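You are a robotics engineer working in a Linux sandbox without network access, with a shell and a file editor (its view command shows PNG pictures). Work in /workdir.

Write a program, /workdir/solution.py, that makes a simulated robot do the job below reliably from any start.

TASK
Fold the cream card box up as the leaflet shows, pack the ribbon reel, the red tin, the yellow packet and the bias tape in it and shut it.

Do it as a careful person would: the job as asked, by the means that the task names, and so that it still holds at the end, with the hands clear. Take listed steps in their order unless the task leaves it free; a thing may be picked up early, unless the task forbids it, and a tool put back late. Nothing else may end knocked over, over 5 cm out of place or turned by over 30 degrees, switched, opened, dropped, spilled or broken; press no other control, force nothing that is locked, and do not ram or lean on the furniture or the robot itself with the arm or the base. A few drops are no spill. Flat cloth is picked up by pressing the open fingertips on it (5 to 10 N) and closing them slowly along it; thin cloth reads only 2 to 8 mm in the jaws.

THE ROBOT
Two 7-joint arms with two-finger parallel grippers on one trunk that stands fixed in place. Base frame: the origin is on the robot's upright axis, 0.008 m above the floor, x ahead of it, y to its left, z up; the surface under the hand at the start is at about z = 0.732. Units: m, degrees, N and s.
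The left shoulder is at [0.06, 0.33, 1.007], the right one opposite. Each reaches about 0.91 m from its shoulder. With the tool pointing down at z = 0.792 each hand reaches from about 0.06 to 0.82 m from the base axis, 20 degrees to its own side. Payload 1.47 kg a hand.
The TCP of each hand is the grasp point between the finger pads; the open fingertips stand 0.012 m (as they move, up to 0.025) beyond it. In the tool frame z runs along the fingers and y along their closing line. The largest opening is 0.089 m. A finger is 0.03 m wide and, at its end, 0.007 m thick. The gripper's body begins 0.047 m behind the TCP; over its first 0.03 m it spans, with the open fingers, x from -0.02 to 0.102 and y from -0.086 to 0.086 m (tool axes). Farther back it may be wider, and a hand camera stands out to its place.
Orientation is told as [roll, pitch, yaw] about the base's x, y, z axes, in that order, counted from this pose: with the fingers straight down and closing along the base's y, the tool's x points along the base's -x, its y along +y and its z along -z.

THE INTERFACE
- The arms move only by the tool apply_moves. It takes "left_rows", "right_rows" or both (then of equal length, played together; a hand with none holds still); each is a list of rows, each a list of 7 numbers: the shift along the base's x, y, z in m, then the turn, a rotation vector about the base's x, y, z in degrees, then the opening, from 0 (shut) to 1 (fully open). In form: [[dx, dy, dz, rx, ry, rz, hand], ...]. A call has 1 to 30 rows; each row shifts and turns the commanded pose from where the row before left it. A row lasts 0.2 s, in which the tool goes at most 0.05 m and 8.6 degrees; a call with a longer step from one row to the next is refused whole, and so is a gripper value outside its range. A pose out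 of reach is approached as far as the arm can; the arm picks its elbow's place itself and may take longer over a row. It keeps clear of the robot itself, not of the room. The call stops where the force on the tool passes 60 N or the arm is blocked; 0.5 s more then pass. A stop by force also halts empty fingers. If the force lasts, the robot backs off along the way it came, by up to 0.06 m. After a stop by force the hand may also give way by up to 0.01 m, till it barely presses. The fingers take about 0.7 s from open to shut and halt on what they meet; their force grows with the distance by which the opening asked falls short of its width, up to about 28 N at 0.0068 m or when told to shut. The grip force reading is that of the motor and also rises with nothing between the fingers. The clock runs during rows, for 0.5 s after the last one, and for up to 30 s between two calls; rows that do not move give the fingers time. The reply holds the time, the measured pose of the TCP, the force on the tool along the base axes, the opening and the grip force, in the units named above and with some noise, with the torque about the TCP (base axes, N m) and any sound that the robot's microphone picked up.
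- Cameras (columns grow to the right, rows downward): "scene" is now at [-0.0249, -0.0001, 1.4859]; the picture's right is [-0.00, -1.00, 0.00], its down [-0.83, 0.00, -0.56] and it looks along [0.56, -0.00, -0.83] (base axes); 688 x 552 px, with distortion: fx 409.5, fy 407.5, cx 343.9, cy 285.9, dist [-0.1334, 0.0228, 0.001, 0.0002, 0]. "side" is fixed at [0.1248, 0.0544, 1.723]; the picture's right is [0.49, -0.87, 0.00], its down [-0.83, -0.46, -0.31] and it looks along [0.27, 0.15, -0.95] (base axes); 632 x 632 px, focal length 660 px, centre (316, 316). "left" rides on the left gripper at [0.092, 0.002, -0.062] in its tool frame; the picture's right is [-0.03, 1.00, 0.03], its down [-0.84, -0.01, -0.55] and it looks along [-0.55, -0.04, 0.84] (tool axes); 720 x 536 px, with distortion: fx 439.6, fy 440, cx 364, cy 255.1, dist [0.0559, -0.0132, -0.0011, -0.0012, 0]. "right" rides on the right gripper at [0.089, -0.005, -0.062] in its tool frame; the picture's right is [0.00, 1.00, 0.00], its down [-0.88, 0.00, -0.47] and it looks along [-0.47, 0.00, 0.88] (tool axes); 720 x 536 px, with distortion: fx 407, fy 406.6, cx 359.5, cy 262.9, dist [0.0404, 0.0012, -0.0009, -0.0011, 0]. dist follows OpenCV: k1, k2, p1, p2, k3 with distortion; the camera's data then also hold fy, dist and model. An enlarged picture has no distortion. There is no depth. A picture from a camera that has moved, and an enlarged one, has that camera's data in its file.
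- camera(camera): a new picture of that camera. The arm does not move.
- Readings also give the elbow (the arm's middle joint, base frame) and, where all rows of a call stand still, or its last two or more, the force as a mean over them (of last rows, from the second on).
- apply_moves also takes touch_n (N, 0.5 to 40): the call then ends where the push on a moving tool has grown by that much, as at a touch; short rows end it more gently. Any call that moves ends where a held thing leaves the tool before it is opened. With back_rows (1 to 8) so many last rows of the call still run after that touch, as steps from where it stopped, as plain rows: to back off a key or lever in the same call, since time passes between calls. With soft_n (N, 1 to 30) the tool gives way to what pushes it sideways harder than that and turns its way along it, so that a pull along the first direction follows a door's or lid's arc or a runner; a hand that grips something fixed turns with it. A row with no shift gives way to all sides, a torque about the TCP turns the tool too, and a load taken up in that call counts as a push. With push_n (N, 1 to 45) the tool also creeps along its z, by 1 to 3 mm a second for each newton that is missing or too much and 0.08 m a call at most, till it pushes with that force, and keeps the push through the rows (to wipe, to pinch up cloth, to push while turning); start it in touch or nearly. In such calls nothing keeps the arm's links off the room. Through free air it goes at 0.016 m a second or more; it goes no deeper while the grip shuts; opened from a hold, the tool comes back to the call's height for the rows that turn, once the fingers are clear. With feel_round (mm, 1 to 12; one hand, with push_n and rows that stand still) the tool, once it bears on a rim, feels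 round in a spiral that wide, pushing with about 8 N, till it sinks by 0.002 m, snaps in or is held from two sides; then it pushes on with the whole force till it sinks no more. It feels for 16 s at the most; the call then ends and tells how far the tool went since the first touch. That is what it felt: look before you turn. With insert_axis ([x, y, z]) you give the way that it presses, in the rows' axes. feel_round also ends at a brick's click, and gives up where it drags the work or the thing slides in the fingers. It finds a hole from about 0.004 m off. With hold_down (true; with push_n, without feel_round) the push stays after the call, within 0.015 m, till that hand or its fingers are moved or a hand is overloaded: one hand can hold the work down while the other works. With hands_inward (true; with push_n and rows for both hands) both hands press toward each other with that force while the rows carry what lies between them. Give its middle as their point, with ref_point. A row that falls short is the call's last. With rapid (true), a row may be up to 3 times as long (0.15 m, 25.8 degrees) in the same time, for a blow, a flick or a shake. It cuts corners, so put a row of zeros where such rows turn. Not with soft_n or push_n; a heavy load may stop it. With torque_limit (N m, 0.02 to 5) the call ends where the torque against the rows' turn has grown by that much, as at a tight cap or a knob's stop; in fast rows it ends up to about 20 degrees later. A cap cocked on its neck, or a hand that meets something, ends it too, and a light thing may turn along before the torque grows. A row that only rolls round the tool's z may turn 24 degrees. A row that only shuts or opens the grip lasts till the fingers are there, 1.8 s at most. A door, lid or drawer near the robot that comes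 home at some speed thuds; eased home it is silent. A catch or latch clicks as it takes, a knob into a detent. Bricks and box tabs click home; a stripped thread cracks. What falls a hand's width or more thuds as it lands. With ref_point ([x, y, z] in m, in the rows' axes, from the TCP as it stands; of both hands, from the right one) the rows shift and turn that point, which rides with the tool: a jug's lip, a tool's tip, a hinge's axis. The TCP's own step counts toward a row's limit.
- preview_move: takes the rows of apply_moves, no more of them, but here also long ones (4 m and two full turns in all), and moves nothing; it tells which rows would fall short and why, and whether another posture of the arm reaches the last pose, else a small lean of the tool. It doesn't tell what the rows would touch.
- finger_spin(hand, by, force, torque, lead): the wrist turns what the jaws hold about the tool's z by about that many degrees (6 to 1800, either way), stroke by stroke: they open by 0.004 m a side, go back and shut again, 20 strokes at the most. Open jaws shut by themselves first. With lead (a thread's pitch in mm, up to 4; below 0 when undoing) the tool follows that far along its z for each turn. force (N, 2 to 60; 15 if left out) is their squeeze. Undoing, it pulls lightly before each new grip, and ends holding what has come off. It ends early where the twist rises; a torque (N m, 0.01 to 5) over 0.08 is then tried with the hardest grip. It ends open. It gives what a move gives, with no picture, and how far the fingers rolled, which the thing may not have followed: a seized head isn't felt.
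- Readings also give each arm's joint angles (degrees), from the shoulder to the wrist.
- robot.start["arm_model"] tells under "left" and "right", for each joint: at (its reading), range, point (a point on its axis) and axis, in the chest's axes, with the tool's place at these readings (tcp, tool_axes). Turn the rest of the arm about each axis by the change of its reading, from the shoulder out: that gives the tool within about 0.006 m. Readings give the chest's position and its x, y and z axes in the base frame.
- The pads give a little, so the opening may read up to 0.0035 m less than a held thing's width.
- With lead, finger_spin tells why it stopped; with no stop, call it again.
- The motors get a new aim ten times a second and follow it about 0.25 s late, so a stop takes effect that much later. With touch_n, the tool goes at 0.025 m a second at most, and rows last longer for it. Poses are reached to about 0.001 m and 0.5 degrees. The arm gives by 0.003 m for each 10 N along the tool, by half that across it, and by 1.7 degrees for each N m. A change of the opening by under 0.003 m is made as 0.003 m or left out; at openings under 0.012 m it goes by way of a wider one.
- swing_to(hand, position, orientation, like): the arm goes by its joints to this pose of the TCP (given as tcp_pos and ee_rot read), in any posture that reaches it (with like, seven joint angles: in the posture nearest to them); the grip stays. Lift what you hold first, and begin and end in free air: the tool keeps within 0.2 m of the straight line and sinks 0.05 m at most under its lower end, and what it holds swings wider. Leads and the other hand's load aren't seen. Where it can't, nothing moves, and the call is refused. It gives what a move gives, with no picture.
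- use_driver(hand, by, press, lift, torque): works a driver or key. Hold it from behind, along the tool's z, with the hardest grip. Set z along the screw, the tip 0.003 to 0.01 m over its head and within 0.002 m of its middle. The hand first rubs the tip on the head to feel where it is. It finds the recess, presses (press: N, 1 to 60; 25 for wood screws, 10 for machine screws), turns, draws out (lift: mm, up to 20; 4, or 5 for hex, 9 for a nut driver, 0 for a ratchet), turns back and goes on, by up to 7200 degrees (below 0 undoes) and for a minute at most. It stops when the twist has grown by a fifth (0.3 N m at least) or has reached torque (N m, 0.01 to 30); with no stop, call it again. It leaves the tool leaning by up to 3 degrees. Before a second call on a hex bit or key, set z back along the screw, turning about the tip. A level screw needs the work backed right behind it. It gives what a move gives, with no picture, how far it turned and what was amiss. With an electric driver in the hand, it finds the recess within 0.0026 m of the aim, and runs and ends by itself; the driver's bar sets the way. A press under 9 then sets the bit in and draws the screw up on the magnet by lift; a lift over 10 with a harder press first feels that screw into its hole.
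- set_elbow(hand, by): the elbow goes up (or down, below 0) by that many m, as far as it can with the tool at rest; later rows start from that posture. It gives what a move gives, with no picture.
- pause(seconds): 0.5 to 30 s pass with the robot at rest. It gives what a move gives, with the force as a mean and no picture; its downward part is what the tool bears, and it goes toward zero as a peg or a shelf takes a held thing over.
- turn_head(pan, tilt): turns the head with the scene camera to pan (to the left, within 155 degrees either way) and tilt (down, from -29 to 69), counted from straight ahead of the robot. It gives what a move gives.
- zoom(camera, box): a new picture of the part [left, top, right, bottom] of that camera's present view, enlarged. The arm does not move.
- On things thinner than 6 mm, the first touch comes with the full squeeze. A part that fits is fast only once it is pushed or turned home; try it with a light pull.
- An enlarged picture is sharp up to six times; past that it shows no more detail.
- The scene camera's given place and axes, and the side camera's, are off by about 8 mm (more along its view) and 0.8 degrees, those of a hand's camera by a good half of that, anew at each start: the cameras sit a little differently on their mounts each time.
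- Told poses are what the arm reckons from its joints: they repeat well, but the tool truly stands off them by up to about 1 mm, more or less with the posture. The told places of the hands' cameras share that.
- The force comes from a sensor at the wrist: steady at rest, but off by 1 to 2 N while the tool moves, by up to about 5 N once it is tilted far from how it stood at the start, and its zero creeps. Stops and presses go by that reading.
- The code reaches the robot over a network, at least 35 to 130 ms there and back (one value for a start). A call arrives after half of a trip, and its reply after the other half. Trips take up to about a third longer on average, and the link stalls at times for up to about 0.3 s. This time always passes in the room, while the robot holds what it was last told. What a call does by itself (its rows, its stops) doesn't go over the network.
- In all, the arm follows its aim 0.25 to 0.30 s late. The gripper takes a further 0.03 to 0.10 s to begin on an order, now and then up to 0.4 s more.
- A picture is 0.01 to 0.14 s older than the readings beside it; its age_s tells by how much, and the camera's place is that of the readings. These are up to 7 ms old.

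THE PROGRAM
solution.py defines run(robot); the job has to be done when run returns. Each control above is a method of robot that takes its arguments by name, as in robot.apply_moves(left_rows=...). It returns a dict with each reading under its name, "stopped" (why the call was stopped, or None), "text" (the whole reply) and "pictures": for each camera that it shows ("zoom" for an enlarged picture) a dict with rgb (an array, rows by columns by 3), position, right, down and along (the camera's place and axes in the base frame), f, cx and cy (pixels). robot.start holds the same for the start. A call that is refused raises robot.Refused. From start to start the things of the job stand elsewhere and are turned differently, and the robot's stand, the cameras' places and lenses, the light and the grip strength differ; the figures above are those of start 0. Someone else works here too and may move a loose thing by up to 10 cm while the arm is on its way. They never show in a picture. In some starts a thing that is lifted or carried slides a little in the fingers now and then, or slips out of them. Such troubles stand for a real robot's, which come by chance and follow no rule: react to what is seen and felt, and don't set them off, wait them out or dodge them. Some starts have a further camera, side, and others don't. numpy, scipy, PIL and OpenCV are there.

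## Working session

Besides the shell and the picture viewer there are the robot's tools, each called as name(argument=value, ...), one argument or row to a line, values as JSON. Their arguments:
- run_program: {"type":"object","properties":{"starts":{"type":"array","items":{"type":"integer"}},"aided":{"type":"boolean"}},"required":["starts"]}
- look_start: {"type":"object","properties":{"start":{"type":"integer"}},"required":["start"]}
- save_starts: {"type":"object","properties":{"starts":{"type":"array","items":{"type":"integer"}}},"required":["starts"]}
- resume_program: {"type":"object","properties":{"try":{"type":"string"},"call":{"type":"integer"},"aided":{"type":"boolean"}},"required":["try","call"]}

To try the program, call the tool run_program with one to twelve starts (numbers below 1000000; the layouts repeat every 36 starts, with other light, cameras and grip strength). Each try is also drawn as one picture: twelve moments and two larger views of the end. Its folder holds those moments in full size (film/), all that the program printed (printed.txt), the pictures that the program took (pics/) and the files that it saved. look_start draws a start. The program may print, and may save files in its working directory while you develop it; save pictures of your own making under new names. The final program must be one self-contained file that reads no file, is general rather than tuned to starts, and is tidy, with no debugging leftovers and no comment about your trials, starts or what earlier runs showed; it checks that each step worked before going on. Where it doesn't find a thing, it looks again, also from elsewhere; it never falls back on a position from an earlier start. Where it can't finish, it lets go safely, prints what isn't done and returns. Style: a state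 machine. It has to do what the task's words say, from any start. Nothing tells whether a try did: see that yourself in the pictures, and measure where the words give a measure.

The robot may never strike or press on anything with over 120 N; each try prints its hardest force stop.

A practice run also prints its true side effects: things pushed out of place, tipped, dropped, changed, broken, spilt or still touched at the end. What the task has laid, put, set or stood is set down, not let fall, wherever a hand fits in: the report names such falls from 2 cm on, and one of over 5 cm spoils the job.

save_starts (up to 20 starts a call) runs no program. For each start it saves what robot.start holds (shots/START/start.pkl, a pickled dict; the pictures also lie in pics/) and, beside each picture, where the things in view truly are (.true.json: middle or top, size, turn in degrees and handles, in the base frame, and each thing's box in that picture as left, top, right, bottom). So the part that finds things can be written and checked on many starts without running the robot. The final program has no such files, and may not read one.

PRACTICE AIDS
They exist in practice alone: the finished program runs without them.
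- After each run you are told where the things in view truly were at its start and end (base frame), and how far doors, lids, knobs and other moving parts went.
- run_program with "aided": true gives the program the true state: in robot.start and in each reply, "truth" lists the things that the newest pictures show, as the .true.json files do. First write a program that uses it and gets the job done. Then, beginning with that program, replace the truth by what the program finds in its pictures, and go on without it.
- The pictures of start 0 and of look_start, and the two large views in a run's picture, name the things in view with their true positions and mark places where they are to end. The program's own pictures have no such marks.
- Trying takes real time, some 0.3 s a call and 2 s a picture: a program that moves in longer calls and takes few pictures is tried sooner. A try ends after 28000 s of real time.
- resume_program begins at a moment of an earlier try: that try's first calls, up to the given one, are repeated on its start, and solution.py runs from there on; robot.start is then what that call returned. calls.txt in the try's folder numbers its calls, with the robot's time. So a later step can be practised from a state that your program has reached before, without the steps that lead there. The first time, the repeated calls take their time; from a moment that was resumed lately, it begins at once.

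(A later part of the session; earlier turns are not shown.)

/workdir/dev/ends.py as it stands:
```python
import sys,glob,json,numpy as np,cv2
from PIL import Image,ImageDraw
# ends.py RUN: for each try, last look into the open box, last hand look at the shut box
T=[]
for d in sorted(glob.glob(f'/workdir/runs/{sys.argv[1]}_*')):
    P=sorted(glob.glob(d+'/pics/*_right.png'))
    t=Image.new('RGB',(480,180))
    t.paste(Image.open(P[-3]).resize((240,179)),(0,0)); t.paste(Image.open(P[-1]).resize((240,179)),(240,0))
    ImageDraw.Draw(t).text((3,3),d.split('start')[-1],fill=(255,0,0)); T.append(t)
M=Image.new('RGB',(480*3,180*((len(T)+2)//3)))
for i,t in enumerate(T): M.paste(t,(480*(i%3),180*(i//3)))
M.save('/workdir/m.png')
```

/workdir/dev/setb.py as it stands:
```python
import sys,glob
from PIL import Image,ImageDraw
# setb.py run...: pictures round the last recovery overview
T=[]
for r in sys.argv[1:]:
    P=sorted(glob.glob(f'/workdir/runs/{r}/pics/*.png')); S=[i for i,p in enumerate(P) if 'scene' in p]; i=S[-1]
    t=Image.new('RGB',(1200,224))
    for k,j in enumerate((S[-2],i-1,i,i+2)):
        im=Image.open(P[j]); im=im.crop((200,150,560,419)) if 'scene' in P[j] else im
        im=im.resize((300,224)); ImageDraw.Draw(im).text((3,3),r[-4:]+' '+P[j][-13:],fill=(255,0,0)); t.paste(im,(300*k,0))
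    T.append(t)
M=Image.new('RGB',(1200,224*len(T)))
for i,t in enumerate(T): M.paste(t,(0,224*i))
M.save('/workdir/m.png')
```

View /workdir/m.png

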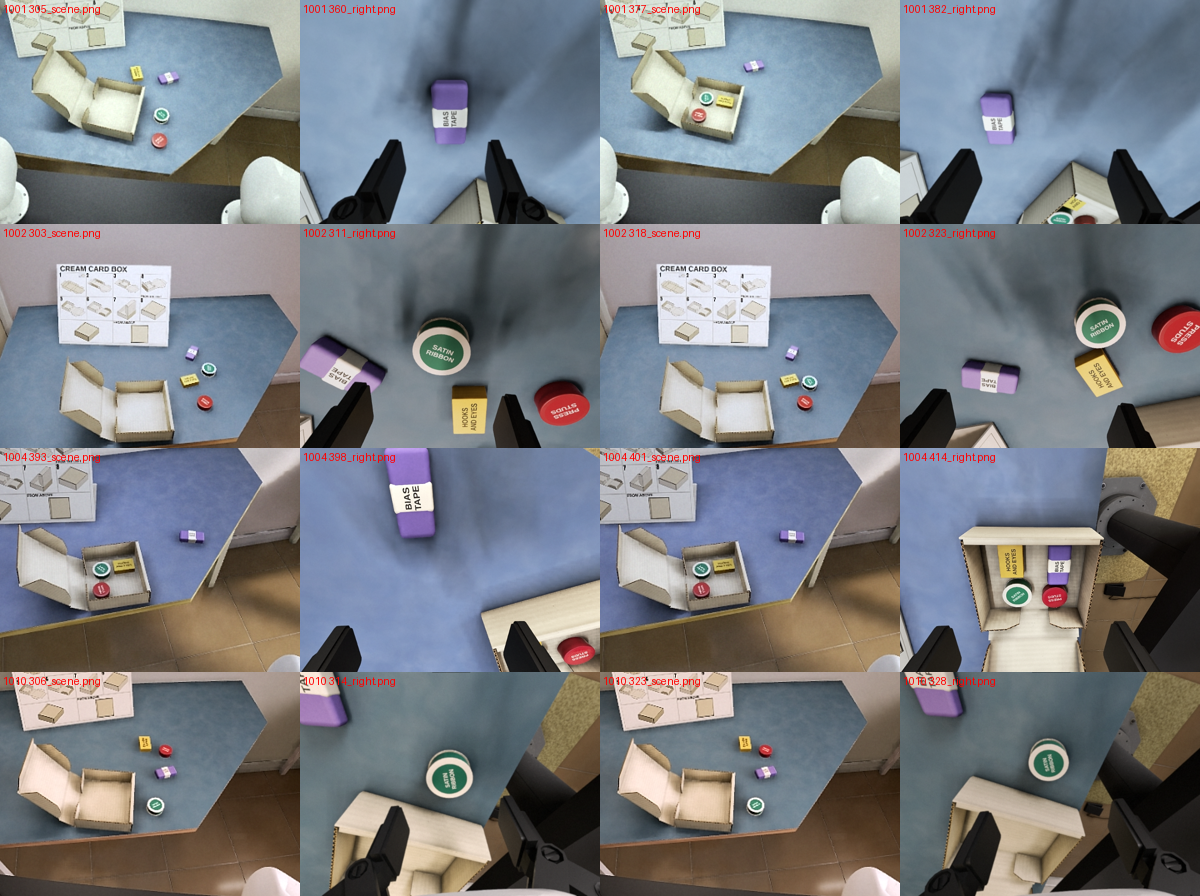

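run_program(
  starts=[1012,1013,1014,1015,1016,1017,1018,1019,1020,1021,1022,1023],
)

```text
start 1012: the program ran to its end; ended at 761 s after 361 calls; force stops 0; side effects: none; picture: runs/116_start1012/film.png
truly, at the start (base frame, m): cream card box middle [0.502, -0.019, 0.733], turned 2.0 degrees; ribbon reel middle [0.605, -0.275, 0.741], turned -10.0 degrees; cream card box inside top [0.502, -0.017, 0.734], turned 2.0 degrees; red tin middle [0.314, -0.262, 0.741], turned 177.0 degrees; yellow packet middle [0.453, -0.263, 0.739], turned -9.0 degrees; bias tape middle [0.384, -0.227, 0.74], turned -83.0 degrees; cream card box left back ear middle [0.386, 0.085, 0.733], turned to 0.0 degrees (shut 90.0, open 0.0); cream card box left side middle [0.389, -0.022, 0.733], turned to -0.0 degrees (shut 90.0, open 0.0); cream card box back wall middle [0.499, 0.089, 0.733], turned to -0.0 degrees (shut 90.0, open 0.0); cream card box left lid wing middle [0.393, 0.193, 0.733], turned to 0.0 degrees (shut 90.0, open 0.0); cream card box left front ear middle [0.392, -0.13, 0.733], turned to -0.0 degrees (shut 90.0, open 0.0); cream card box lid middle [0.496, 0.192, 0.733], turned to 0.0 degrees (shut 90.0, open 0.0); cream card box front wall middle [0.505, -0.127, 0.733], turned to -0.0 degrees (shut 90.0, open 0.0); cream card box wall top middle [0.506, -0.157, 0.733], turned to -0.0 degrees (shut 90.0, open 0.0); cream card box right back ear middle [0.612, 0.092, 0.733], turned to 0.0 degrees (shut 90.0, open 0.0); cream card box right side middle [0.615, -0.016, 0.733], turned to -0.0 degrees (shut 90.0, open 0.0)
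truly, at the end (base frame, m): cream card box middle [0.495, -0.022, 0.733], turned 5.0 degrees; ribbon reel middle [0.526, 0.015, 0.744], turned -5.0 degrees; cream card box inside top [0.495, -0.02, 0.734], turned 5.0 degrees; red tin middle [0.457, 0.013, 0.744], turned 172.0 degrees; yellow packet middle [0.537, -0.047, 0.742], turned -85.0 degrees; bias tape middle [0.458, -0.052, 0.743], turned -85.0 degrees
truly, parts that move: cream card box left back ear turns from 90 (shut) to 0 (open) degrees: 0 at the start, -27.9 to 171.3 on the way, 91.2 at the end; cream card box left side turns from 90 (shut) to 0 (open) degrees: -0 at the start, -0 to 146.7 on the way, 89.6 at the end; cream card box back wall turns from 90 (shut) to 0 (open) degrees: -0 at the start, -0.1 to 90.6 on the way, 87.4 at the end; cream card box left lid wing turns from 90 (shut) to 0 (open) degrees: 0 at the start, 0 to 154.4 on the way, 91.5 at the end; cream card box left front ear turns from 90 (shut) to 0 (open) degrees: -0 at the start, -27.9 to 172 on the way, 89.6 at the end; cream card box lid turns from 90 (shut) to 0 (open) degrees: 0 at the start, -0.2 to 93 on the way, 93 at the end; cream card box front wall turns from 90 (shut) to 0 (open) degrees: -0 at the start, -0 to 90.7 on the way, 89.5 at the end; cream card box wall top turns from 90 (shut) to 0 (open) degrees: -0 at the start, -0 to 89.2 on the way, 86.1 at the end
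The box is folded, packed and shut.

start 1013: the program ran to its end; ended at 737 s after 357 calls; force stops 0; side effects: none; picture: runs/116_start1013/film.png
truly, at the start (base frame, m): cream card box middle [0.464, 0.263, 0.748], turned -12.0 degrees; ribbon reel middle [0.316, -0.016, 0.757], turned 151.0 degrees; cream card box inside top [0.464, 0.265, 0.75], turned -12.0 degrees; red tin middle [0.324, -0.182, 0.755], turned 160.0 degrees; yellow packet middle [0.595, -0.064, 0.755], turned -143.0 degrees; bias tape middle [0.481, -0.071, 0.756], turned 122.0 degrees; cream card box left side middle [0.353, 0.287, 0.748], turned to -0.0 degrees (shut 90.0, open 0.0); cream card box left front ear middle [0.331, 0.182, 0.748], turned to -0.0 degrees (shut 90.0, open 0.0); cream card box front wall middle [0.441, 0.157, 0.748], turned to -0.0 degrees (shut 90.0, open 0.0); cream card box wall top middle [0.435, 0.128, 0.748], turned to -0.0 degrees (shut 90.0, open 0.0); cream card box left back ear middle [0.376, 0.392, 0.748], turned to 0.0 degrees (shut 90.0, open 0.0); cream card box inner wall middle [0.428, 0.099, 0.748], turned to -0.0 degrees (shut 90.0, open 0.0); cream card box back wall middle [0.487, 0.369, 0.748], turned to -0.0 degrees (shut 90.0, open 0.0); cream card box right side middle [0.574, 0.239, 0.748], turned to -0.0 degrees (shut 90.0, open 0.0); cream card box right front ear middle [0.552, 0.134, 0.748], turned to -0.0 degrees (shut 90.0, open 0.0); cream card box right back ear middle [0.597, 0.344, 0.748], turned to 0.0 degrees (shut 90.0, open 0.0)
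truly, at the end (base frame, m): cream card box middle [0.453, 0.035, 0.748], turned 4.0 degrees; ribbon reel middle [0.48, 0.068, 0.76], turned 80.0 degrees; cream card box inside top [0.453, 0.036, 0.75], turned 4.0 degrees; red tin middle [0.413, 0.071, 0.758], turned 133.0 degrees; yellow packet middle [0.492, 0.005, 0.758], turned -86.0 degrees; bias tape middle [0.415, 0.006, 0.759], turned 94.0 degrees
truly, parts that move: cream card box left side turns from 90 (shut) to 0 (open) degrees: -0 at the start, -0.2 to 146.6 on the way, 89.9 at the end; cream card box left front ear turns from 90 (shut) to 0 (open) degrees: -0 at the start, -27.9 to 172 on the way, 89.6 at the end; cream card box front wall turns from 90 (shut) to 0 (open) degrees: -0 at the start, -0 to 90.6 on the way, 89.5 at the end; cream card box wall top turns from 90 (shut) to 0 (open) degrees: -0 at the start, -0 to 87 on the way, 83.6 at the end; cream card box left back ear turns from 90 (shut) to 0 (open) degrees: 0 at the start, -27.9 to 171.2 on the way, 89.4 at the end; cream card box inner wall turns from 90 (shut) to 0 (open) degrees: -0 at the start, -0 to 133 on the way, 95.6 at the end; cream card box back wall turns from 90 (shut) to 0 (open) degrees: -0 at the start, -0.1 to 90.6 on the way, 87.1 at the end; cream card box right side turns from 90 (shut) to 0 (open) degrees: -0 at the start, -0 to 147.4 on the way, 89.9 at the end
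The box is folded, packed and shut.

start 1014: the program ran to its end; ended at 711 s after 341 calls; force stops 0; side effects: none; picture: runs/116_start1014/film.png
truly, at the start (base frame, m): cream card box middle [0.394, 0.188, 0.741], turned -4.0 degrees; ribbon reel middle [0.331, -0.076, 0.75], turned -47.0 degrees; cream card box inside top [0.394, 0.19, 0.742], turned -4.0 degrees; red tin middle [0.33, -0.177, 0.748], turned 158.0 degrees; yellow packet middle [0.458, -0.093, 0.748], turned 175.0 degrees; bias tape middle [0.451, -0.176, 0.748], turned 94.0 degrees; cream card box back wall middle [0.401, 0.296, 0.741], turned to -0.0 degrees (shut 90.0, open 0.0); cream card box right side middle [0.507, 0.18, 0.741], turned to -0.0 degrees (shut 90.0, open 0.0); cream card box right back ear middle [0.514, 0.288, 0.741], turned to 0.0 degrees (shut 90.0, open 0.0); cream card box front wall middle [0.387, 0.08, 0.741], turned to -0.0 degrees (shut 90.0, open 0.0); cream card box left side middle [0.281, 0.196, 0.741], turned to -0.0 degrees (shut 90.0, open 0.0); cream card box inner wall middle [0.383, 0.021, 0.741], turned to -0.0 degrees (shut 90.0, open 0.0); leaflet middle [0.674, 0.13, 0.872], turned -92.0 degrees; cream card box right front ear middle [0.499, 0.073, 0.741], turned to -0.0 degrees (shut 90.0, open 0.0); cream card box wall top middle [0.385, 0.05, 0.741], turned to -0.0 degrees (shut 90.0, open 0.0); cream card box left back ear middle [0.288, 0.303, 0.741], turned to 0.0 degrees (shut 90.0, open 0.0)
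truly, at the end (base frame, m): cream card box middle [0.445, 0.055, 0.741], turned 10.0 degrees; ribbon reel middle [0.468, 0.089, 0.753], turned -38.0 degrees; cream card box inside top [0.444, 0.056, 0.742], turned 10.0 degrees; red tin middle [0.401, 0.086, 0.751], turned 137.0 degrees; yellow packet middle [0.484, 0.029, 0.751], turned 100.0 degrees; bias tape middle [0.407, 0.021, 0.751], turned 100.0 degrees; cream card box left back ear middle [0.374, 0.122, 0.768], turned to 89.6 degrees (shut 90.0, open 0.0); cream card box back wall middle [0.43, 0.136, 0.767], turned to 87.6 degrees (shut 90.0, open 0.0)
truly, parts that move: cream card box back wall turns from 90 (shut) to 0 (open) degrees: -0 at the start, -0.1 to 90.5 on the way, 87.6 at the end; cream card box right side turns from 90 (shut) to 0 (open) degrees: -0 at the start, -0 to 148 on the way, 90 at the end; cream card box right back ear turns from 90 (shut) to 0 (open) degrees: 0 at the start, -32.5 to 171.3 on the way, 89.5 at the end; cream card box front wall turns from 90 (shut) to 0 (open) degrees: -0 at the start, -0 to 90.8 on the way, 89.5 at the end; cream card box left side turns from 90 (shut) to 0 (open) degrees: -0 at the start, -0 to 149.5 on the way, 89.4 at the end; cream card box inner wall turns from 90 (shut) to 0 (open) degrees: -0 at the start, -0 to 131.8 on the way, 97.5 at the end; cream card box right front ear turns from 90 (shut) to 0 (open) degrees: -0 at the start, -32.5 to 171.9 on the way, 89.6 at the end; cream card box wall top turns from 90 (shut) to 0 (open) degrees: -0 at the start, -0.3 to 84 on the way, 81.6 at the end
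The box is folded, packed and shut.

start 1015: the program ran to its end; ended at 698 s after 324 calls; force stops 0; side effects: none; picture: runs/116_start1015/film.png
truly, at the start (base frame, m): cream card box middle [0.411, 0.047, 0.746], turned -9.0 degrees; ribbon reel middle [0.554, -0.153, 0.754], turned 48.0 degrees; cream card box inside top [0.411, 0.049, 0.748], turned -9.0 degrees; red tin middle [0.506, -0.214, 0.753], turned 31.0 degrees; yellow packet middle [0.315, -0.202, 0.753], turned 135.0 degrees; bias tape middle [0.406, -0.251, 0.753], turned 6.0 degrees; cream card box left side middle [0.299, 0.065, 0.746], turned to -0.0 degrees (shut 90.0, open 0.0); cream card box back wall middle [0.428, 0.154, 0.746], turned to -0.0 degrees (shut 90.0, open 0.0); cream card box left back ear middle [0.316, 0.172, 0.746], turned to 0.0 degrees (shut 90.0, open 0.0); cream card box front wall middle [0.393, -0.06, 0.746], turned to -0.0 degrees (shut 90.0, open 0.0); cream card box right side middle [0.522, 0.029, 0.746], turned to -0.0 degrees (shut 90.0, open 0.0); cream card box left front ear middle [0.282, -0.041, 0.746], turned to -0.0 degrees (shut 90.0, open 0.0); cream card box wall top middle [0.389, -0.089, 0.746], turned to -0.0 degrees (shut 90.0, open 0.0); cream card box right back ear middle [0.539, 0.135, 0.746], turned to 0.0 degrees (shut 90.0, open 0.0); cream card box inner wall middle [0.384, -0.118, 0.746], turned to -0.0 degrees (shut 90.0, open 0.0); cream card box right front ear middle [0.505, -0.077, 0.746], turned to -0.0 degrees (shut 90.0, open 0.0)
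truly, at the end (base frame, m): cream card box middle [0.408, 0.043, 0.746], turned 0.0 degrees; ribbon reel middle [0.44, 0.076, 0.757], turned 33.0 degrees; cream card box inside top [0.408, 0.045, 0.748], turned 0.0 degrees; red tin middle [0.374, 0.082, 0.756], turned 16.0 degrees; yellow packet middle [0.448, 0.012, 0.756], turned 91.0 degrees; bias tape middle [0.369, 0.017, 0.756], turned -90.0 degrees; cream card box left back ear middle [0.351, 0.121, 0.772], turned to 89.7 degrees (shut 90.0, open 0.0); cream card box back wall middle [0.408, 0.126, 0.773], turned to 87.7 degrees (shut 90.0, open 0.0)
truly, parts that move: cream card box left side turns from 90 (shut) to 0 (open) degrees: -0 at the start, -0.2 to 151.1 on the way, 91 at the end; cream card box back wall turns from 90 (shut) to 0 (open) degrees: -0 at the start, -0.2 to 90.5 on the way, 87.7 at the end; cream card box left back ear turns from 90 (shut) to 0 (open) degrees: 0 at the start, -45.8 to 171.4 on the way, 89.7 at the end; cream card box front wall turns from 90 (shut) to 0 (open) degrees: -0 at the start, -0 to 90.7 on the way, 89.6 at the end; cream card box right side turns from 90 (shut) to 0 (open) degrees: -0 at the start, -0 to 152.1 on the way, 90.9 at the end; cream card box left front ear turns from 90 (shut) to 0 (open) degrees: -0 at the start, -45.8 to 170.4 on the way, 89.6 at the end; cream card box wall top turns from 90 (shut) to 0 (open) degrees: -0 at the start, -0 to 83.5 on the way, 80.1 at the end; cream card box right back ear turns from 90 (shut) to 0 (open) degrees: 0 at the start, -48.9 to 171.3 on the way, 89.5 at the end
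The box is folded, packed and shut.

start 1016: the program ran to its end; ended at 737 s after 354 calls; force stops 0; side effects: none; picture: runs/116_start1016/film.png
truly, at the start (base frame, m): cream card box middle [0.396, 0.174, 0.74], turned 20.0 degrees; ribbon reel middle [0.407, -0.15, 0.749], turned -112.0 degrees; cream card box inside top [0.395, 0.176, 0.742], turned 20.0 degrees; red tin middle [0.336, -0.099, 0.748], turned -46.0 degrees; yellow packet middle [0.502, -0.064, 0.747], turned 27.0 degrees; bias tape middle [0.26, -0.172, 0.747], turned -15.0 degrees; cream card box right side middle [0.502, 0.213, 0.74], turned to -0.0 degrees (shut 90.0, open 0.0); cream card box right back ear middle [0.465, 0.314, 0.74], turned to 0.0 degrees (shut 90.0, open 0.0); cream card box right front ear middle [0.539, 0.111, 0.74], turned to -0.0 degrees (shut 90.0, open 0.0); cream card box back wall middle [0.359, 0.276, 0.74], turned to -0.0 degrees (shut 90.0, open 0.0); cream card box inner wall middle [0.453, 0.016, 0.74], turned to -0.0 degrees (shut 90.0, open 0.0); cream card box front wall middle [0.433, 0.072, 0.74], turned to -0.0 degrees (shut 90.0, open 0.0); cream card box wall top middle [0.443, 0.044, 0.74], turned to -0.0 degrees (shut 90.0, open 0.0); cream card box left front ear middle [0.326, 0.035, 0.74], turned to -0.0 degrees (shut 90.0, open 0.0); cream card box left side middle [0.289, 0.136, 0.74], turned to -0.0 degrees (shut 90.0, open 0.0); cream card box right lid wing middle [0.419, 0.411, 0.74], turned to 0.0 degrees (shut 90.0, open 0.0)
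truly, at the end (base frame, m): cream card box middle [0.382, 0.053, 0.74], turned -10.0 degrees; ribbon reel middle [0.414, 0.073, 0.752], turned 140.0 degrees; cream card box inside top [0.382, 0.054, 0.742], turned -10.0 degrees; red tin middle [0.352, 0.094, 0.751], turned -100.0 degrees; yellow packet middle [0.411, 0.015, 0.75], turned -100.0 degrees; bias tape middle [0.338, 0.032, 0.75], turned -100.0 degrees; cream card box left back ear middle [0.339, 0.14, 0.766], turned to 89.5 degrees (shut 90.0, open 0.0); cream card box back wall middle [0.396, 0.134, 0.767], turned to 87.7 degrees (shut 90.0, open 0.0)
truly, parts that move: cream card box right side turns from 90 (shut) to 0 (open) degrees: -0 at the start, -0 to 150.5 on the way, 90.4 at the end; cream card box right back ear turns from 90 (shut) to 0 (open) degrees: 0 at the start, -43.1 to 172 on the way, 89.5 at the end; cream card box right front ear turns from 90 (shut) to 0 (open) degrees: -0 at the start, -43.2 to 172 on the way, 89.6 at the end; cream card box back wall turns from 90 (shut) to 0 (open) degrees: -0 at the start, -0.1 to 90.5 on the way, 87.7 at the end; cream card box inner wall turns from 90 (shut) to 0 (open) degrees: -0 at the start, -0 to 127.4 on the way, 95.6 at the end; cream card box front wall turns from 90 (shut) to 0 (open) degrees: -0 at the start, -0 to 90.7 on the way, 89.5 at the end; cream card box wall top turns from 90 (shut) to 0 (open) degrees: -0 at the start, -0 to 85.8 on the way, 83.5 at the end; cream card box left front ear turns from 90 (shut) to 0 (open) degrees: -0 at the start, -50.4 to 172 on the way, 89.6 at the end
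Setback in packing the items: the move was stopped: stopped in row 17 (right hand): the held thing left the tool; the commanded pose is now the measured one.
The box is folded, packed and shut.

start 1017: the program ran to its end; ended at 704 s after 335 calls; force stops 1, the hardest at 60 N; side effects: none; picture: runs/116_start1017/film.png
truly, at the start (base frame, m): cream card box middle [0.403, 0.151, 0.738], turned 9.0 degrees; ribbon reel middle [0.43, -0.174, 0.747], turned -75.0 degrees; cream card box inside top [0.403, 0.153, 0.74], turned 9.0 degrees; red tin middle [0.583, -0.06, 0.747], turned -113.0 degrees; yellow packet middle [0.489, -0.13, 0.746], turned -64.0 degrees; bias tape middle [0.669, -0.028, 0.746], turned 67.0 degrees; cream card box right side middle [0.515, 0.168, 0.738], turned to -0.0 degrees (shut 90.0, open 0.0); leaflet middle [0.788, 0.294, 0.87], turned -87.0 degrees; cream card box right back ear middle [0.499, 0.275, 0.738], turned to 0.0 degrees (shut 90.0, open 0.0); cream card box right front ear middle [0.531, 0.062, 0.738], turned to -0.0 degrees (shut 90.0, open 0.0); cream card box inner wall middle [0.428, -0.014, 0.738], turned to -0.0 degrees (shut 90.0, open 0.0); cream card box right lid wing middle [0.472, 0.379, 0.738], turned to 0.0 degrees (shut 90.0, open 0.0); cream card box back wall middle [0.387, 0.258, 0.738], turned to -0.0 degrees (shut 90.0, open 0.0); cream card box front wall middle [0.419, 0.044, 0.738], turned to -0.0 degrees (shut 90.0, open 0.0); cream card box wall top middle [0.424, 0.015, 0.738], turned to -0.0 degrees (shut 90.0, open 0.0); cream card box left front ear middle [0.308, 0.028, 0.738], turned to -0.0 degrees (shut 90.0, open 0.0)
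truly, at the end (base frame, m): cream card box middle [0.434, 0.04, 0.738], turned 5.0 degrees; ribbon reel middle [0.461, 0.074, 0.75], turned -145.0 degrees; cream card box inside top [0.434, 0.042, 0.74], turned 5.0 degrees; red tin middle [0.397, 0.074, 0.75], turned -137.0 degrees; yellow packet middle [0.473, 0.011, 0.749], turned -85.0 degrees; bias tape middle [0.397, 0.009, 0.749], turned 95.0 degrees; cream card box left back ear middle [0.37, 0.113, 0.765], turned to 89.6 degrees (shut 90.0, open 0.0)
truly, parts that move: cream card box right side turns from 90 (shut) to 0 (open) degrees: -0 at the start, -0 to 149.7 on the way, 89.6 at the end; cream card box right back ear turns from 90 (shut) to 0 (open) degrees: 0 at the start, -39.8 to 172 on the way, 89.4 at the end; cream card box right front ear turns from 90 (shut) to 0 (open) degrees: -0 at the start, -39.9 to 172 on the way, 89.6 at the end; cream card box inner wall turns from 90 (shut) to 0 (open) degrees: -0 at the start, -0 to 120.3 on the way, 95.4 at the end; cream card box right lid wing turns from 90 (shut) to 0 (open) degrees: 0 at the start, 0 to 153.4 on the way, 90.8 at the end; cream card box back wall turns from 90 (shut) to 0 (open) degrees: -0 at the start, -0.1 to 90.5 on the way, 87.1 at the end; cream card box front wall turns from 90 (shut) to 0 (open) degrees: -0 at the start, -0 to 90.7 on the way, 89.5 at the end; cream card box wall top turns from 90 (shut) to 0 (open) degrees: -0 at the start, -0 to 86.7 on the way, 83.8 at the end
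Setback in folding in the back ears: the move was stopped: stopped in row 4 (right hand): the force on the tool passed its limit at 60 N (the readings are from after the stop); the commanded pose is now the measured one.
The box is folded, packed and shut.

start 1018: the program ran to its end; ended at 747 s after 361 calls; force stops 0; side effects: none; picture: runs/116_start1018/film.png
truly, at the start (base frame, m): cream card box middle [0.545, 0.136, 0.747], turned 18.0 degrees; ribbon reel middle [0.525, -0.153, 0.756], turned -79.0 degrees; cream card box inside top [0.545, 0.137, 0.748], turned 18.0 degrees; red tin middle [0.72, -0.007, 0.754], turned 127.0 degrees; yellow packet middle [0.461, -0.083, 0.754], turned 128.0 degrees; bias tape middle [0.592, -0.175, 0.755], turned -145.0 degrees; cream card box left back ear middle [0.404, 0.202, 0.747], turned to 0.0 degrees (shut 90.0, open 0.0); cream card box left side middle [0.438, 0.1, 0.747], turned to -0.0 degrees (shut 90.0, open 0.0); cream card box back wall middle [0.511, 0.238, 0.747], turned to -0.0 degrees (shut 90.0, open 0.0); cream card box inner wall middle [0.598, -0.023, 0.747], turned to -0.0 degrees (shut 90.0, open 0.0); cream card box left lid wing middle [0.381, 0.307, 0.747], turned to 0.0 degrees (shut 90.0, open 0.0); cream card box lid middle [0.479, 0.336, 0.747], turned to 0.0 degrees (shut 90.0, open 0.0); cream card box wall top middle [0.589, 0.005, 0.747], turned to -0.0 degrees (shut 90.0, open 0.0); cream card box left front ear middle [0.472, -0.002, 0.747], turned to -0.0 degrees (shut 90.0, open 0.0); cream card box front wall middle [0.58, 0.033, 0.747], turned to -0.0 degrees (shut 90.0, open 0.0); cream card box right back ear middle [0.619, 0.273, 0.747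], turned to 0.0 degrees (shut 90.0, open 0.0)
truly, at the end (base frame, m): cream card box middle [0.483, 0.016, 0.747], turned 4.0 degrees; ribbon reel middle [0.509, 0.048, 0.759], turned -90.0 degrees; cream card box inside top [0.483, 0.017, 0.748], turned 4.0 degrees; red tin middle [0.443, 0.05, 0.757], turned 117.0 degrees; yellow packet middle [0.522, -0.015, 0.757], turned 94.0 degrees; bias tape middle [0.444, -0.016, 0.758], turned 94.0 degrees
truly, parts that move: cream card box left back ear turns from 90 (shut) to 0 (open) degrees: 0 at the start, -27.9 to 172 on the way, 89.4 at the end; cream card box left side turns from 90 (shut) to 0 (open) degrees: -0 at the start, -0 to 146.8 on the way, 89.4 at the end; cream card box back wall turns from 90 (shut) to 0 (open) degrees: -0 at the start, -0.1 to 90.5 on the way, 87.2 at the end; cream card box inner wall turns from 90 (shut) to 0 (open) degrees: -0 at the start, -0 to 127.9 on the way, 95.4 at the end; cream card box left lid wing turns from 90 (shut) to 0 (open) degrees: 0 at the start, 0 to 152 on the way, 89.9 at the end; cream card box lid turns from 90 (shut) to 0 (open) degrees: 0 at the start, 0 to 92.9 on the way, 92.9 at the end; cream card box wall top turns from 90 (shut) to 0 (open) degrees: -0 at the start, -0 to 86.9 on the way, 83.8 at the end; cream card box left front ear turns from 90 (shut) to 0 (open) degrees: -0 at the start, -27.9 to 172 on the way, 89.6 at the end
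The box is folded, packed and shut.

start 1019: the program ran to its end; ended at 742 s after 348 calls; force stops 0; side effects: none; picture: runs/116_start1019/film.png
truly, at the start (base frame, m): cream card box middle [0.48, 0.096, 0.751], turned 33.0 degrees; ribbon reel middle [0.357, -0.079, 0.76], turned -11.0 degrees; cream card box inside top [0.48, 0.098, 0.753], turned 33.0 degrees; red tin middle [0.463, -0.21, 0.759], turned -109.0 degrees; yellow packet middle [0.689, -0.202, 0.759], turned 84.0 degrees; bias tape middle [0.55, -0.136, 0.759], turned -163.0 degrees; cream card box back wall middle [0.422, 0.187, 0.751], turned to -0.0 degrees (shut 90.0, open 0.0); cream card box left side middle [0.385, 0.035, 0.751], turned to -0.0 degrees (shut 90.0, open 0.0); cream card box left back ear middle [0.327, 0.126, 0.751], turned to 0.0 degrees (shut 90.0, open 0.0); cream card box right side middle [0.576, 0.157, 0.751], turned to -0.0 degrees (shut 90.0, open 0.0); cream card box right back ear middle [0.518, 0.248, 0.751], turned to 0.0 degrees (shut 90.0, open 0.0); cream card box lid middle [0.367, 0.274, 0.751], turned to 0.0 degrees (shut 90.0, open 0.0); cream card box front wall middle [0.539, 0.005, 0.751], turned to -0.0 degrees (shut 90.0, open 0.0); cream card box left lid wing middle [0.279, 0.222, 0.751], turned to 0.0 degrees (shut 90.0, open 0.0); cream card box left front ear middle [0.443, -0.055, 0.751], turned to -0.0 degrees (shut 90.0, open 0.0); cream card box wall top middle [0.555, -0.02, 0.751], turned to -0.0 degrees (shut 90.0, open 0.0)
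truly, at the end (base frame, m): cream card box middle [0.493, -0.003, 0.751], turned 3.0 degrees; ribbon reel middle [0.522, 0.031, 0.763], turned -83.0 degrees; cream card box inside top [0.493, -0.002, 0.753], turned 3.0 degrees; red tin middle [0.455, 0.033, 0.762], turned -121.0 degrees; yellow packet middle [0.529, -0.03, 0.762], turned 93.0 degrees; bias tape middle [0.454, -0.031, 0.762], turned 93.0 degrees
truly, parts that move: cream card box back wall turns from 90 (shut) to 0 (open) degrees: -0 at the start, -0.1 to 90.5 on the way, 87.1 at the end; cream card box left side turns from 90 (shut) to 0 (open) degrees: -0 at the start, -0 to 146.9 on the way, 89.2 at the end; cream card box left back ear turns from 90 (shut) to 0 (open) degrees: 0 at the start, -27.9 to 171.7 on the way, 89.4 at the end; cream card box right side turns from 90 (shut) to 0 (open) degrees: -0 at the start, -0 to 150.2 on the way, 89.4 at the end; cream card box right back ear turns from 90 (shut) to 0 (open) degrees: 0 at the start, -41.7 to 172 on the way, 89.4 at the end; cream card box lid turns from 90 (shut) to 0 (open) degrees: 0 at the start, -0.1 to 93.1 on the way, 93.1 at the end; cream card box front wall turns from 90 (shut) to 0 (open) degrees: -0 at the start, -0 to 90.6 on the way, 89.5 at the end; cream card box left lid wing turns from 90 (shut) to 0 (open) degrees: 0 at the start, 0 to 155.7 on the way, 92.2 at the end
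The box is folded, packed and shut.

start 1020: the program ran to its end; ended at 676 s after 336 calls; force stops 0; side effects: none; picture: runs/116_start1020/film.png
truly, at the start (base frame, m): cream card box middle [0.416, 0.115, 0.733], turned -1.0 degrees; ribbon reel middle [0.551, -0.164, 0.741], turned -68.0 degrees; cream card box inside top [0.416, 0.117, 0.734], turned -1.0 degrees; red tin middle [0.431, -0.237, 0.74], turned -45.0 degrees; yellow packet middle [0.578, -0.232, 0.74], turned -11.0 degrees; bias tape middle [0.377, -0.128, 0.74], turned 127.0 degrees; cream card box front wall middle [0.414, 0.007, 0.733], turned to -0.0 degrees (shut 90.0, open 0.0); cream card box left side middle [0.303, 0.118, 0.733], turned to -0.0 degrees (shut 90.0, open 0.0); cream card box wall top middle [0.413, -0.023, 0.733], turned to -0.0 degrees (shut 90.0, open 0.0); cream card box left front ear middle [0.301, 0.01, 0.733], turned to -0.0 degrees (shut 90.0, open 0.0); cream card box inner wall middle [0.413, -0.052, 0.733], turned to -0.0 degrees (shut 90.0, open 0.0); cream card box right side middle [0.529, 0.113, 0.733], turned to -0.0 degrees (shut 90.0, open 0.0); cream card box right front ear middle [0.527, 0.006, 0.733], turned to -0.0 degrees (shut 90.0, open 0.0); cream card box back wall middle [0.418, 0.224, 0.733], turned to -0.0 degrees (shut 90.0, open 0.0); cream card box left back ear middle [0.305, 0.225, 0.733], turned to 0.0 degrees (shut 90.0, open 0.0); cream card box right back ear middle [0.531, 0.221, 0.733], turned to 0.0 degrees (shut 90.0, open 0.0)
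truly, at the end (base frame, m): cream card box middle [0.432, 0.043, 0.733], turned 5.0 degrees; ribbon reel middle [0.46, 0.077, 0.744], turned -78.0 degrees; cream card box inside top [0.432, 0.045, 0.734], turned 5.0 degrees; red tin middle [0.395, 0.079, 0.743], turned -57.0 degrees; yellow packet middle [0.472, 0.014, 0.743], turned -85.0 degrees; bias tape middle [0.397, 0.012, 0.743], turned 95.0 degrees; cream card box left back ear middle [0.368, 0.116, 0.759], turned to 89.5 degrees (shut 90.0, open 0.0)
truly, parts that move: cream card box front wall turns from 90 (shut) to 0 (open) degrees: -0 at the start, -0 to 90.6 on the way, 89.5 at the end; cream card box left side turns from 90 (shut) to 0 (open) degrees: -0 at the start, -0 to 149.7 on the way, 90 at the end; cream card box wall top turns from 90 (shut) to 0 (open) degrees: -0 at the start, -0 to 85.3 on the way, 81.7 at the end; cream card box left front ear turns from 90 (shut) to 0 (open) degrees: -0 at the start, -40.3 to 172 on the way, 89.6 at the end; cream card box inner wall turns from 90 (shut) to 0 (open) degrees: -0 at the start, -0 to 130 on the way, 97.5 at the end; cream card box right side turns from 90 (shut) to 0 (open) degrees: -0 at the start, -0 to 149.7 on the way, 90 at the end; cream card box right front ear turns from 90 (shut) to 0 (open) degrees: -0 at the start, -39.8 to 172 on the way, 89.6 at the end; cream card box back wall turns from 90 (shut) to 0 (open) degrees: -0 at the start, -0.1 to 90.5 on the way, 87.1 at the end
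The box is folded, packed and shut.

start 1021: the program ran to its end; ended at 852 s after 419 calls; force stops 0; side effects: none; picture: runs/116_start1021/film.png
truly, at the start (base frame, m): cream card box middle [0.578, 0.169, 0.751], turned 0.0 degrees; ribbon reel middle [0.514, -0.053, 0.759], turned 133.0 degrees; cream card box inside top [0.578, 0.17, 0.752], turned 0.0 degrees; red tin middle [0.542, -0.157, 0.758], turned -121.0 degrees; yellow packet middle [0.651, -0.151, 0.757], turned 148.0 degrees; bias tape middle [0.764, -0.071, 0.758], turned -150.0 degrees; cream card box left side middle [0.465, 0.168, 0.751], turned to -0.0 degrees (shut 90.0, open 0.0); cream card box left back ear middle [0.464, 0.276, 0.751], turned to 0.0 degrees (shut 90.0, open 0.0); cream card box left front ear middle [0.465, 0.061, 0.751], turned to -0.0 degrees (shut 90.0, open 0.0); cream card box back wall middle [0.577, 0.277, 0.751], turned to -0.0 degrees (shut 90.0, open 0.0); cream card box front wall middle [0.578, 0.06, 0.751], turned to -0.0 degrees (shut 90.0, open 0.0); cream card box left lid wing middle [0.474, 0.383, 0.751], turned to 0.0 degrees (shut 90.0, open 0.0); cream card box wall top middle [0.578, 0.031, 0.751], turned to -0.0 degrees (shut 90.0, open 0.0); cream card box inner wall middle [0.579, 0.001, 0.751], turned to -0.0 degrees (shut 90.0, open 0.0); cream card box lid middle [0.577, 0.38, 0.751], turned to 0.0 degrees (shut 90.0, open 0.0); cream card box right side middle [0.691, 0.169, 0.751], turned to -0.0 degrees (shut 90.0, open 0.0)
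truly, at the end (base frame, m): cream card box middle [0.54, -0.048, 0.751], turned 5.0 degrees; ribbon reel middle [0.571, -0.013, 0.762], turned 122.0 degrees; cream card box inside top [0.54, -0.047, 0.752], turned 5.0 degrees; red tin middle [0.504, -0.011, 0.761], turned -131.0 degrees; yellow packet middle [0.582, -0.075, 0.76], turned 95.0 degrees; bias tape middle [0.506, -0.077, 0.761], turned -85.0 degrees
truly, parts that move: cream card box left side turns from 90 (shut) to 0 (open) degrees: -0 at the start, -0 to 149.1 on the way, 90 at the end; cream card box left back ear turns from 90 (shut) to 0 (open) degrees: 0 at the start, -37.7 to 170.7 on the way, 89.4 at the end; cream card box left front ear turns from 90 (shut) to 0 (open) degrees: -0 at the start, -37.7 to 172 on the way, 89.6 at the end; cream card box back wall turns from 90 (shut) to 0 (open) degrees: -0 at the start, -0.1 to 90.5 on the way, 87.1 at the end; cream card box front wall turns from 90 (shut) to 0 (open) degrees: -0 at the start, -0 to 90.6 on the way, 89.5 at the end; cream card box left lid wing turns from 90 (shut) to 0 (open) degrees: 0 at the start, 0 to 157.5 on the way, 92.9 at the end; cream card box wall top turns from 90 (shut) to 0 (open) degrees: -0 at the start, -0.1 to 86.4 on the way, 83.6 at the end; cream card box inner wall turns from 90 (shut) to 0 (open) degrees: -0 at the start, -0.1 to 130.1 on the way, 95.5 at the end
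Setback in packing the items: the bias tape is not in the fingers.
The box is folded, packed and shut.

start 1022: the program ran to its end; ended at 729 s after 356 calls; force stops 0; side effects: none; picture: runs/116_start1022/film.png
truly, at the start (base frame, m): cream card box middle [0.379, 0.04, 0.745], turned -4.0 degrees; ribbon reel middle [0.339, -0.177, 0.754], turned -12.0 degrees; cream card box inside top [0.379, 0.042, 0.747], turned -4.0 degrees; red tin middle [0.275, -0.179, 0.752], turned 4.0 degrees; yellow packet middle [0.422, -0.215, 0.752], turned 149.0 degrees; bias tape middle [0.573, 0.026, 0.753], turned 80.0 degrees; cream card box right back ear middle [0.5, 0.139, 0.745], turned to 0.0 degrees (shut 90.0, open 0.0); cream card box right side middle [0.492, 0.032, 0.745], turned to -0.0 degrees (shut 90.0, open 0.0); cream card box back wall middle [0.387, 0.148, 0.745], turned to -0.0 degrees (shut 90.0, open 0.0); cream card box right lid wing middle [0.497, 0.247, 0.745], turned to 0.0 degrees (shut 90.0, open 0.0); cream card box lid middle [0.394, 0.251, 0.745], turned to 0.0 degrees (shut 90.0, open 0.0); leaflet middle [0.734, 0.057, 0.877], turned -98.0 degrees; cream card box right front ear middle [0.484, -0.075, 0.745], turned to -0.0 degrees (shut 90.0, open 0.0); cream card box left back ear middle [0.274, 0.156, 0.745], turned to 0.0 degrees (shut 90.0, open 0.0); cream card box front wall middle [0.371, -0.068, 0.745], turned to -0.0 degrees (shut 90.0, open 0.0); cream card box left side middle [0.266, 0.048, 0.745], turned to -0.0 degrees (shut 90.0, open 0.0)
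truly, at the end (base frame, m): cream card box middle [0.41, 0.004, 0.745], turned 5.0 degrees; ribbon reel middle [0.438, 0.036, 0.757], turned -22.0 degrees; cream card box inside top [0.41, 0.006, 0.747], turned 5.0 degrees; red tin middle [0.372, 0.04, 0.755], turned 9.0 degrees; yellow packet middle [0.449, -0.024, 0.755], turned 95.0 degrees; bias tape middle [0.373, -0.026, 0.756], turned 95.0 degrees
truly, parts that move: cream card box right back ear turns from 90 (shut) to 0 (open) degrees: 0 at the start, -51.3 to 170.1 on the way, 89.5 at the end; cream card box right side turns from 90 (shut) to 0 (open) degrees: -0 at the start, -0 to 152.7 on the way, 91.1 at the end; cream card box back wall turns from 90 (shut) to 0 (open) degrees: -0 at the start, -0.1 to 90.5 on the way, 87.4 at the end; cream card box right lid wing turns from 90 (shut) to 0 (open) degrees: 0 at the start, 0 to 156.2 on the way, 91.9 at the end; cream card box lid turns from 90 (shut) to 0 (open) degrees: 0 at the start, 0 to 93.1 on the way, 93.1 at the end; cream card box right front ear turns from 90 (shut) to 0 (open) degrees: -0 at the start, -51.3 to 171.8 on the way, 89.6 at the end; cream card box left back ear turns from 90 (shut) to 0 (open) degrees: 0 at the start, -55.7 to 172 on the way, 89.5 at the end; cream card box front wall turns from 90 (shut) to 0 (open) degrees: -0 at the start, -0 to 90.7 on the way, 89.5 at the end
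The box is folded, packed and shut.

start 1023: the program ran to its end; ended at 806 s after 376 calls; force stops 0; side effects: none; picture: runs/116_start1023/film.png
truly, at the start (base frame, m): cream card box middle [0.582, 0.198, 0.732], turned -53.0 degrees; ribbon reel middle [0.544, -0.199, 0.74], turned 164.0 degrees; cream card box inside top [0.584, 0.199, 0.733], turned -53.0 degrees; red tin middle [0.499, -0.072, 0.739], turned -31.0 degrees; yellow packet middle [0.357, -0.051, 0.739], turned 69.0 degrees; bias tape middle [0.399, -0.133, 0.739], turned -180.0 degrees; cream card box left front ear middle [0.428, 0.223, 0.732], turned to -0.0 degrees (shut 90.0, open 0.0); cream card box wall top middle [0.472, 0.115, 0.732], turned to -0.0 degrees (shut 90.0, open 0.0); cream card box front wall middle [0.496, 0.133, 0.732], turned to -0.0 degrees (shut 90.0, open 0.0); cream card box inner wall middle [0.449, 0.097, 0.732], turned to -0.0 degrees (shut 90.0, open 0.0); cream card box left side middle [0.514, 0.288, 0.732], turned to -0.0 degrees (shut 90.0, open 0.0); cream card box right front ear middle [0.565, 0.043, 0.732], turned to -0.0 degrees (shut 90.0, open 0.0); cream card box left back ear middle [0.6, 0.353, 0.732], turned to 0.0 degrees (shut 90.0, open 0.0); cream card box right side middle [0.651, 0.108, 0.732], turned to -0.0 degrees (shut 90.0, open 0.0); cream card box back wall middle [0.669, 0.263, 0.732], turned to -0.0 degrees (shut 90.0, open 0.0); cream card box right back ear middle [0.736, 0.173, 0.732], turned to 0.0 degrees (shut 90.0, open 0.0)
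truly, at the end (base frame, m): cream card box middle [0.543, -0.048, 0.732], turned 5.0 degrees; ribbon reel middle [0.568, -0.012, 0.743], turned 154.0 degrees; cream card box inside top [0.543, -0.046, 0.733], turned 5.0 degrees; red tin middle [0.505, -0.011, 0.742], turned -40.0 degrees; yellow packet middle [0.583, -0.073, 0.742], turned 95.0 degrees; bias tape middle [0.506, -0.076, 0.742], turned 96.0 degrees
truly, parts that move: cream card box left front ear turns from 90 (shut) to 0 (open) degrees: -0 at the start, -32.8 to 172 on the way, 89.6 at the end; cream card box wall top turns from 90 (shut) to 0 (open) degrees: -0 at the start, -0 to 82.6 on the way, 79.6 at the end; cream card box front wall turns from 90 (shut) to 0 (open) degrees: -0 at the start, -0 to 90.6 on the way, 89.6 at the end; cream card box inner wall turns from 90 (shut) to 0 (open) degrees: -0 at the start, -0 to 132.2 on the way, 99.5 at the end; cream card box left side turns from 90 (shut) to 0 (open) degrees: -0 at the start, -0 to 148 on the way, 90 at the end; cream card box right front ear turns from 90 (shut) to 0 (open) degrees: -0 at the start, -44 to 172 on the way, 89.6 at the end; cream card box left back ear turns from 90 (shut) to 0 (open) degrees: 0 at the start, -32.8 to 172 on the way, 89.5 at the end; cream card box right side turns from 90 (shut) to 0 (open) degrees: -0 at the start, -0 to 150.8 on the way, 90.1 at the end
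Setback in packing the items: the red tin is not in the fingers.
The box is folded, packed and shut.
```

```bash
cd /workdir; md5sum solution.py; python3 dev/ends.py 116
```

```text
5322c3b23d2ac73fc5656897d77baab4  solution.py
```

View /workdir/m.png

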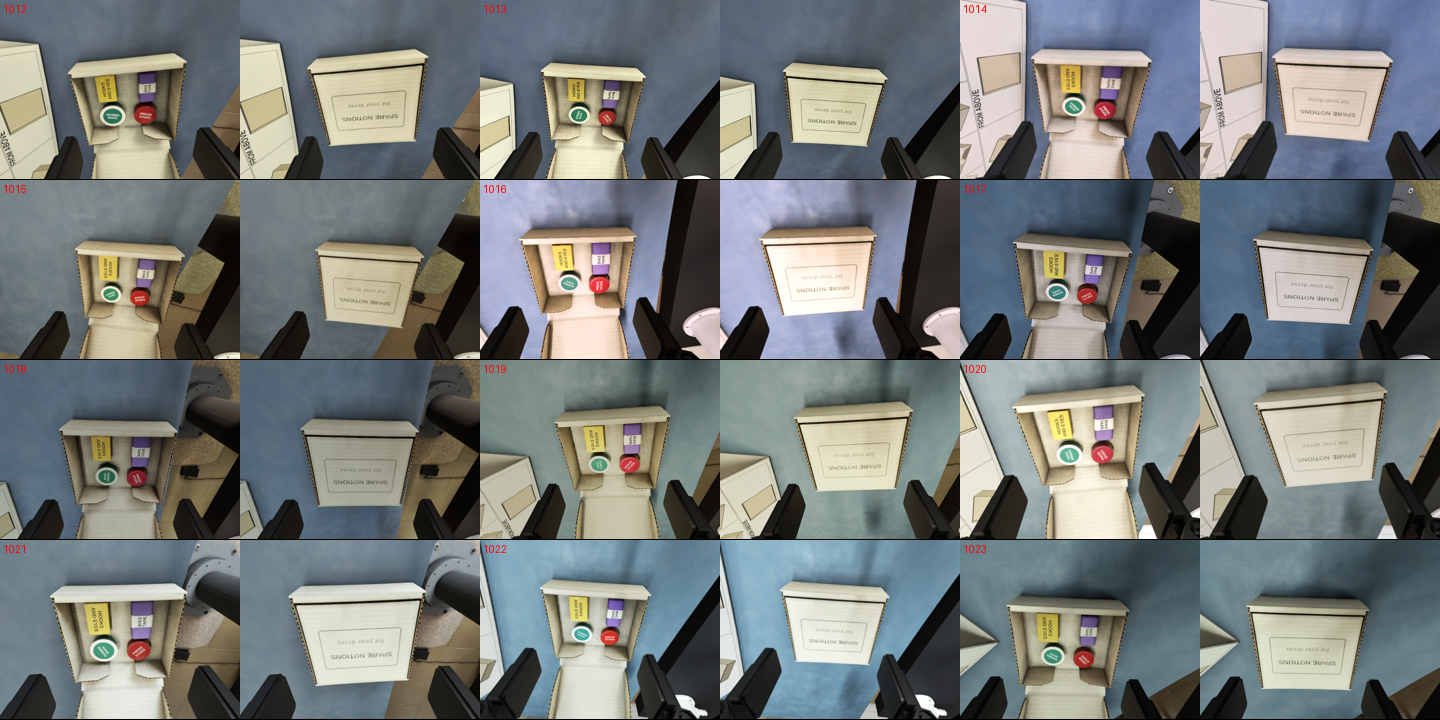

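```bash
cd /workdir && python3 dev/setb.py 116_start1016 116_start1021 116_start1023
```

```text
(no output)
```

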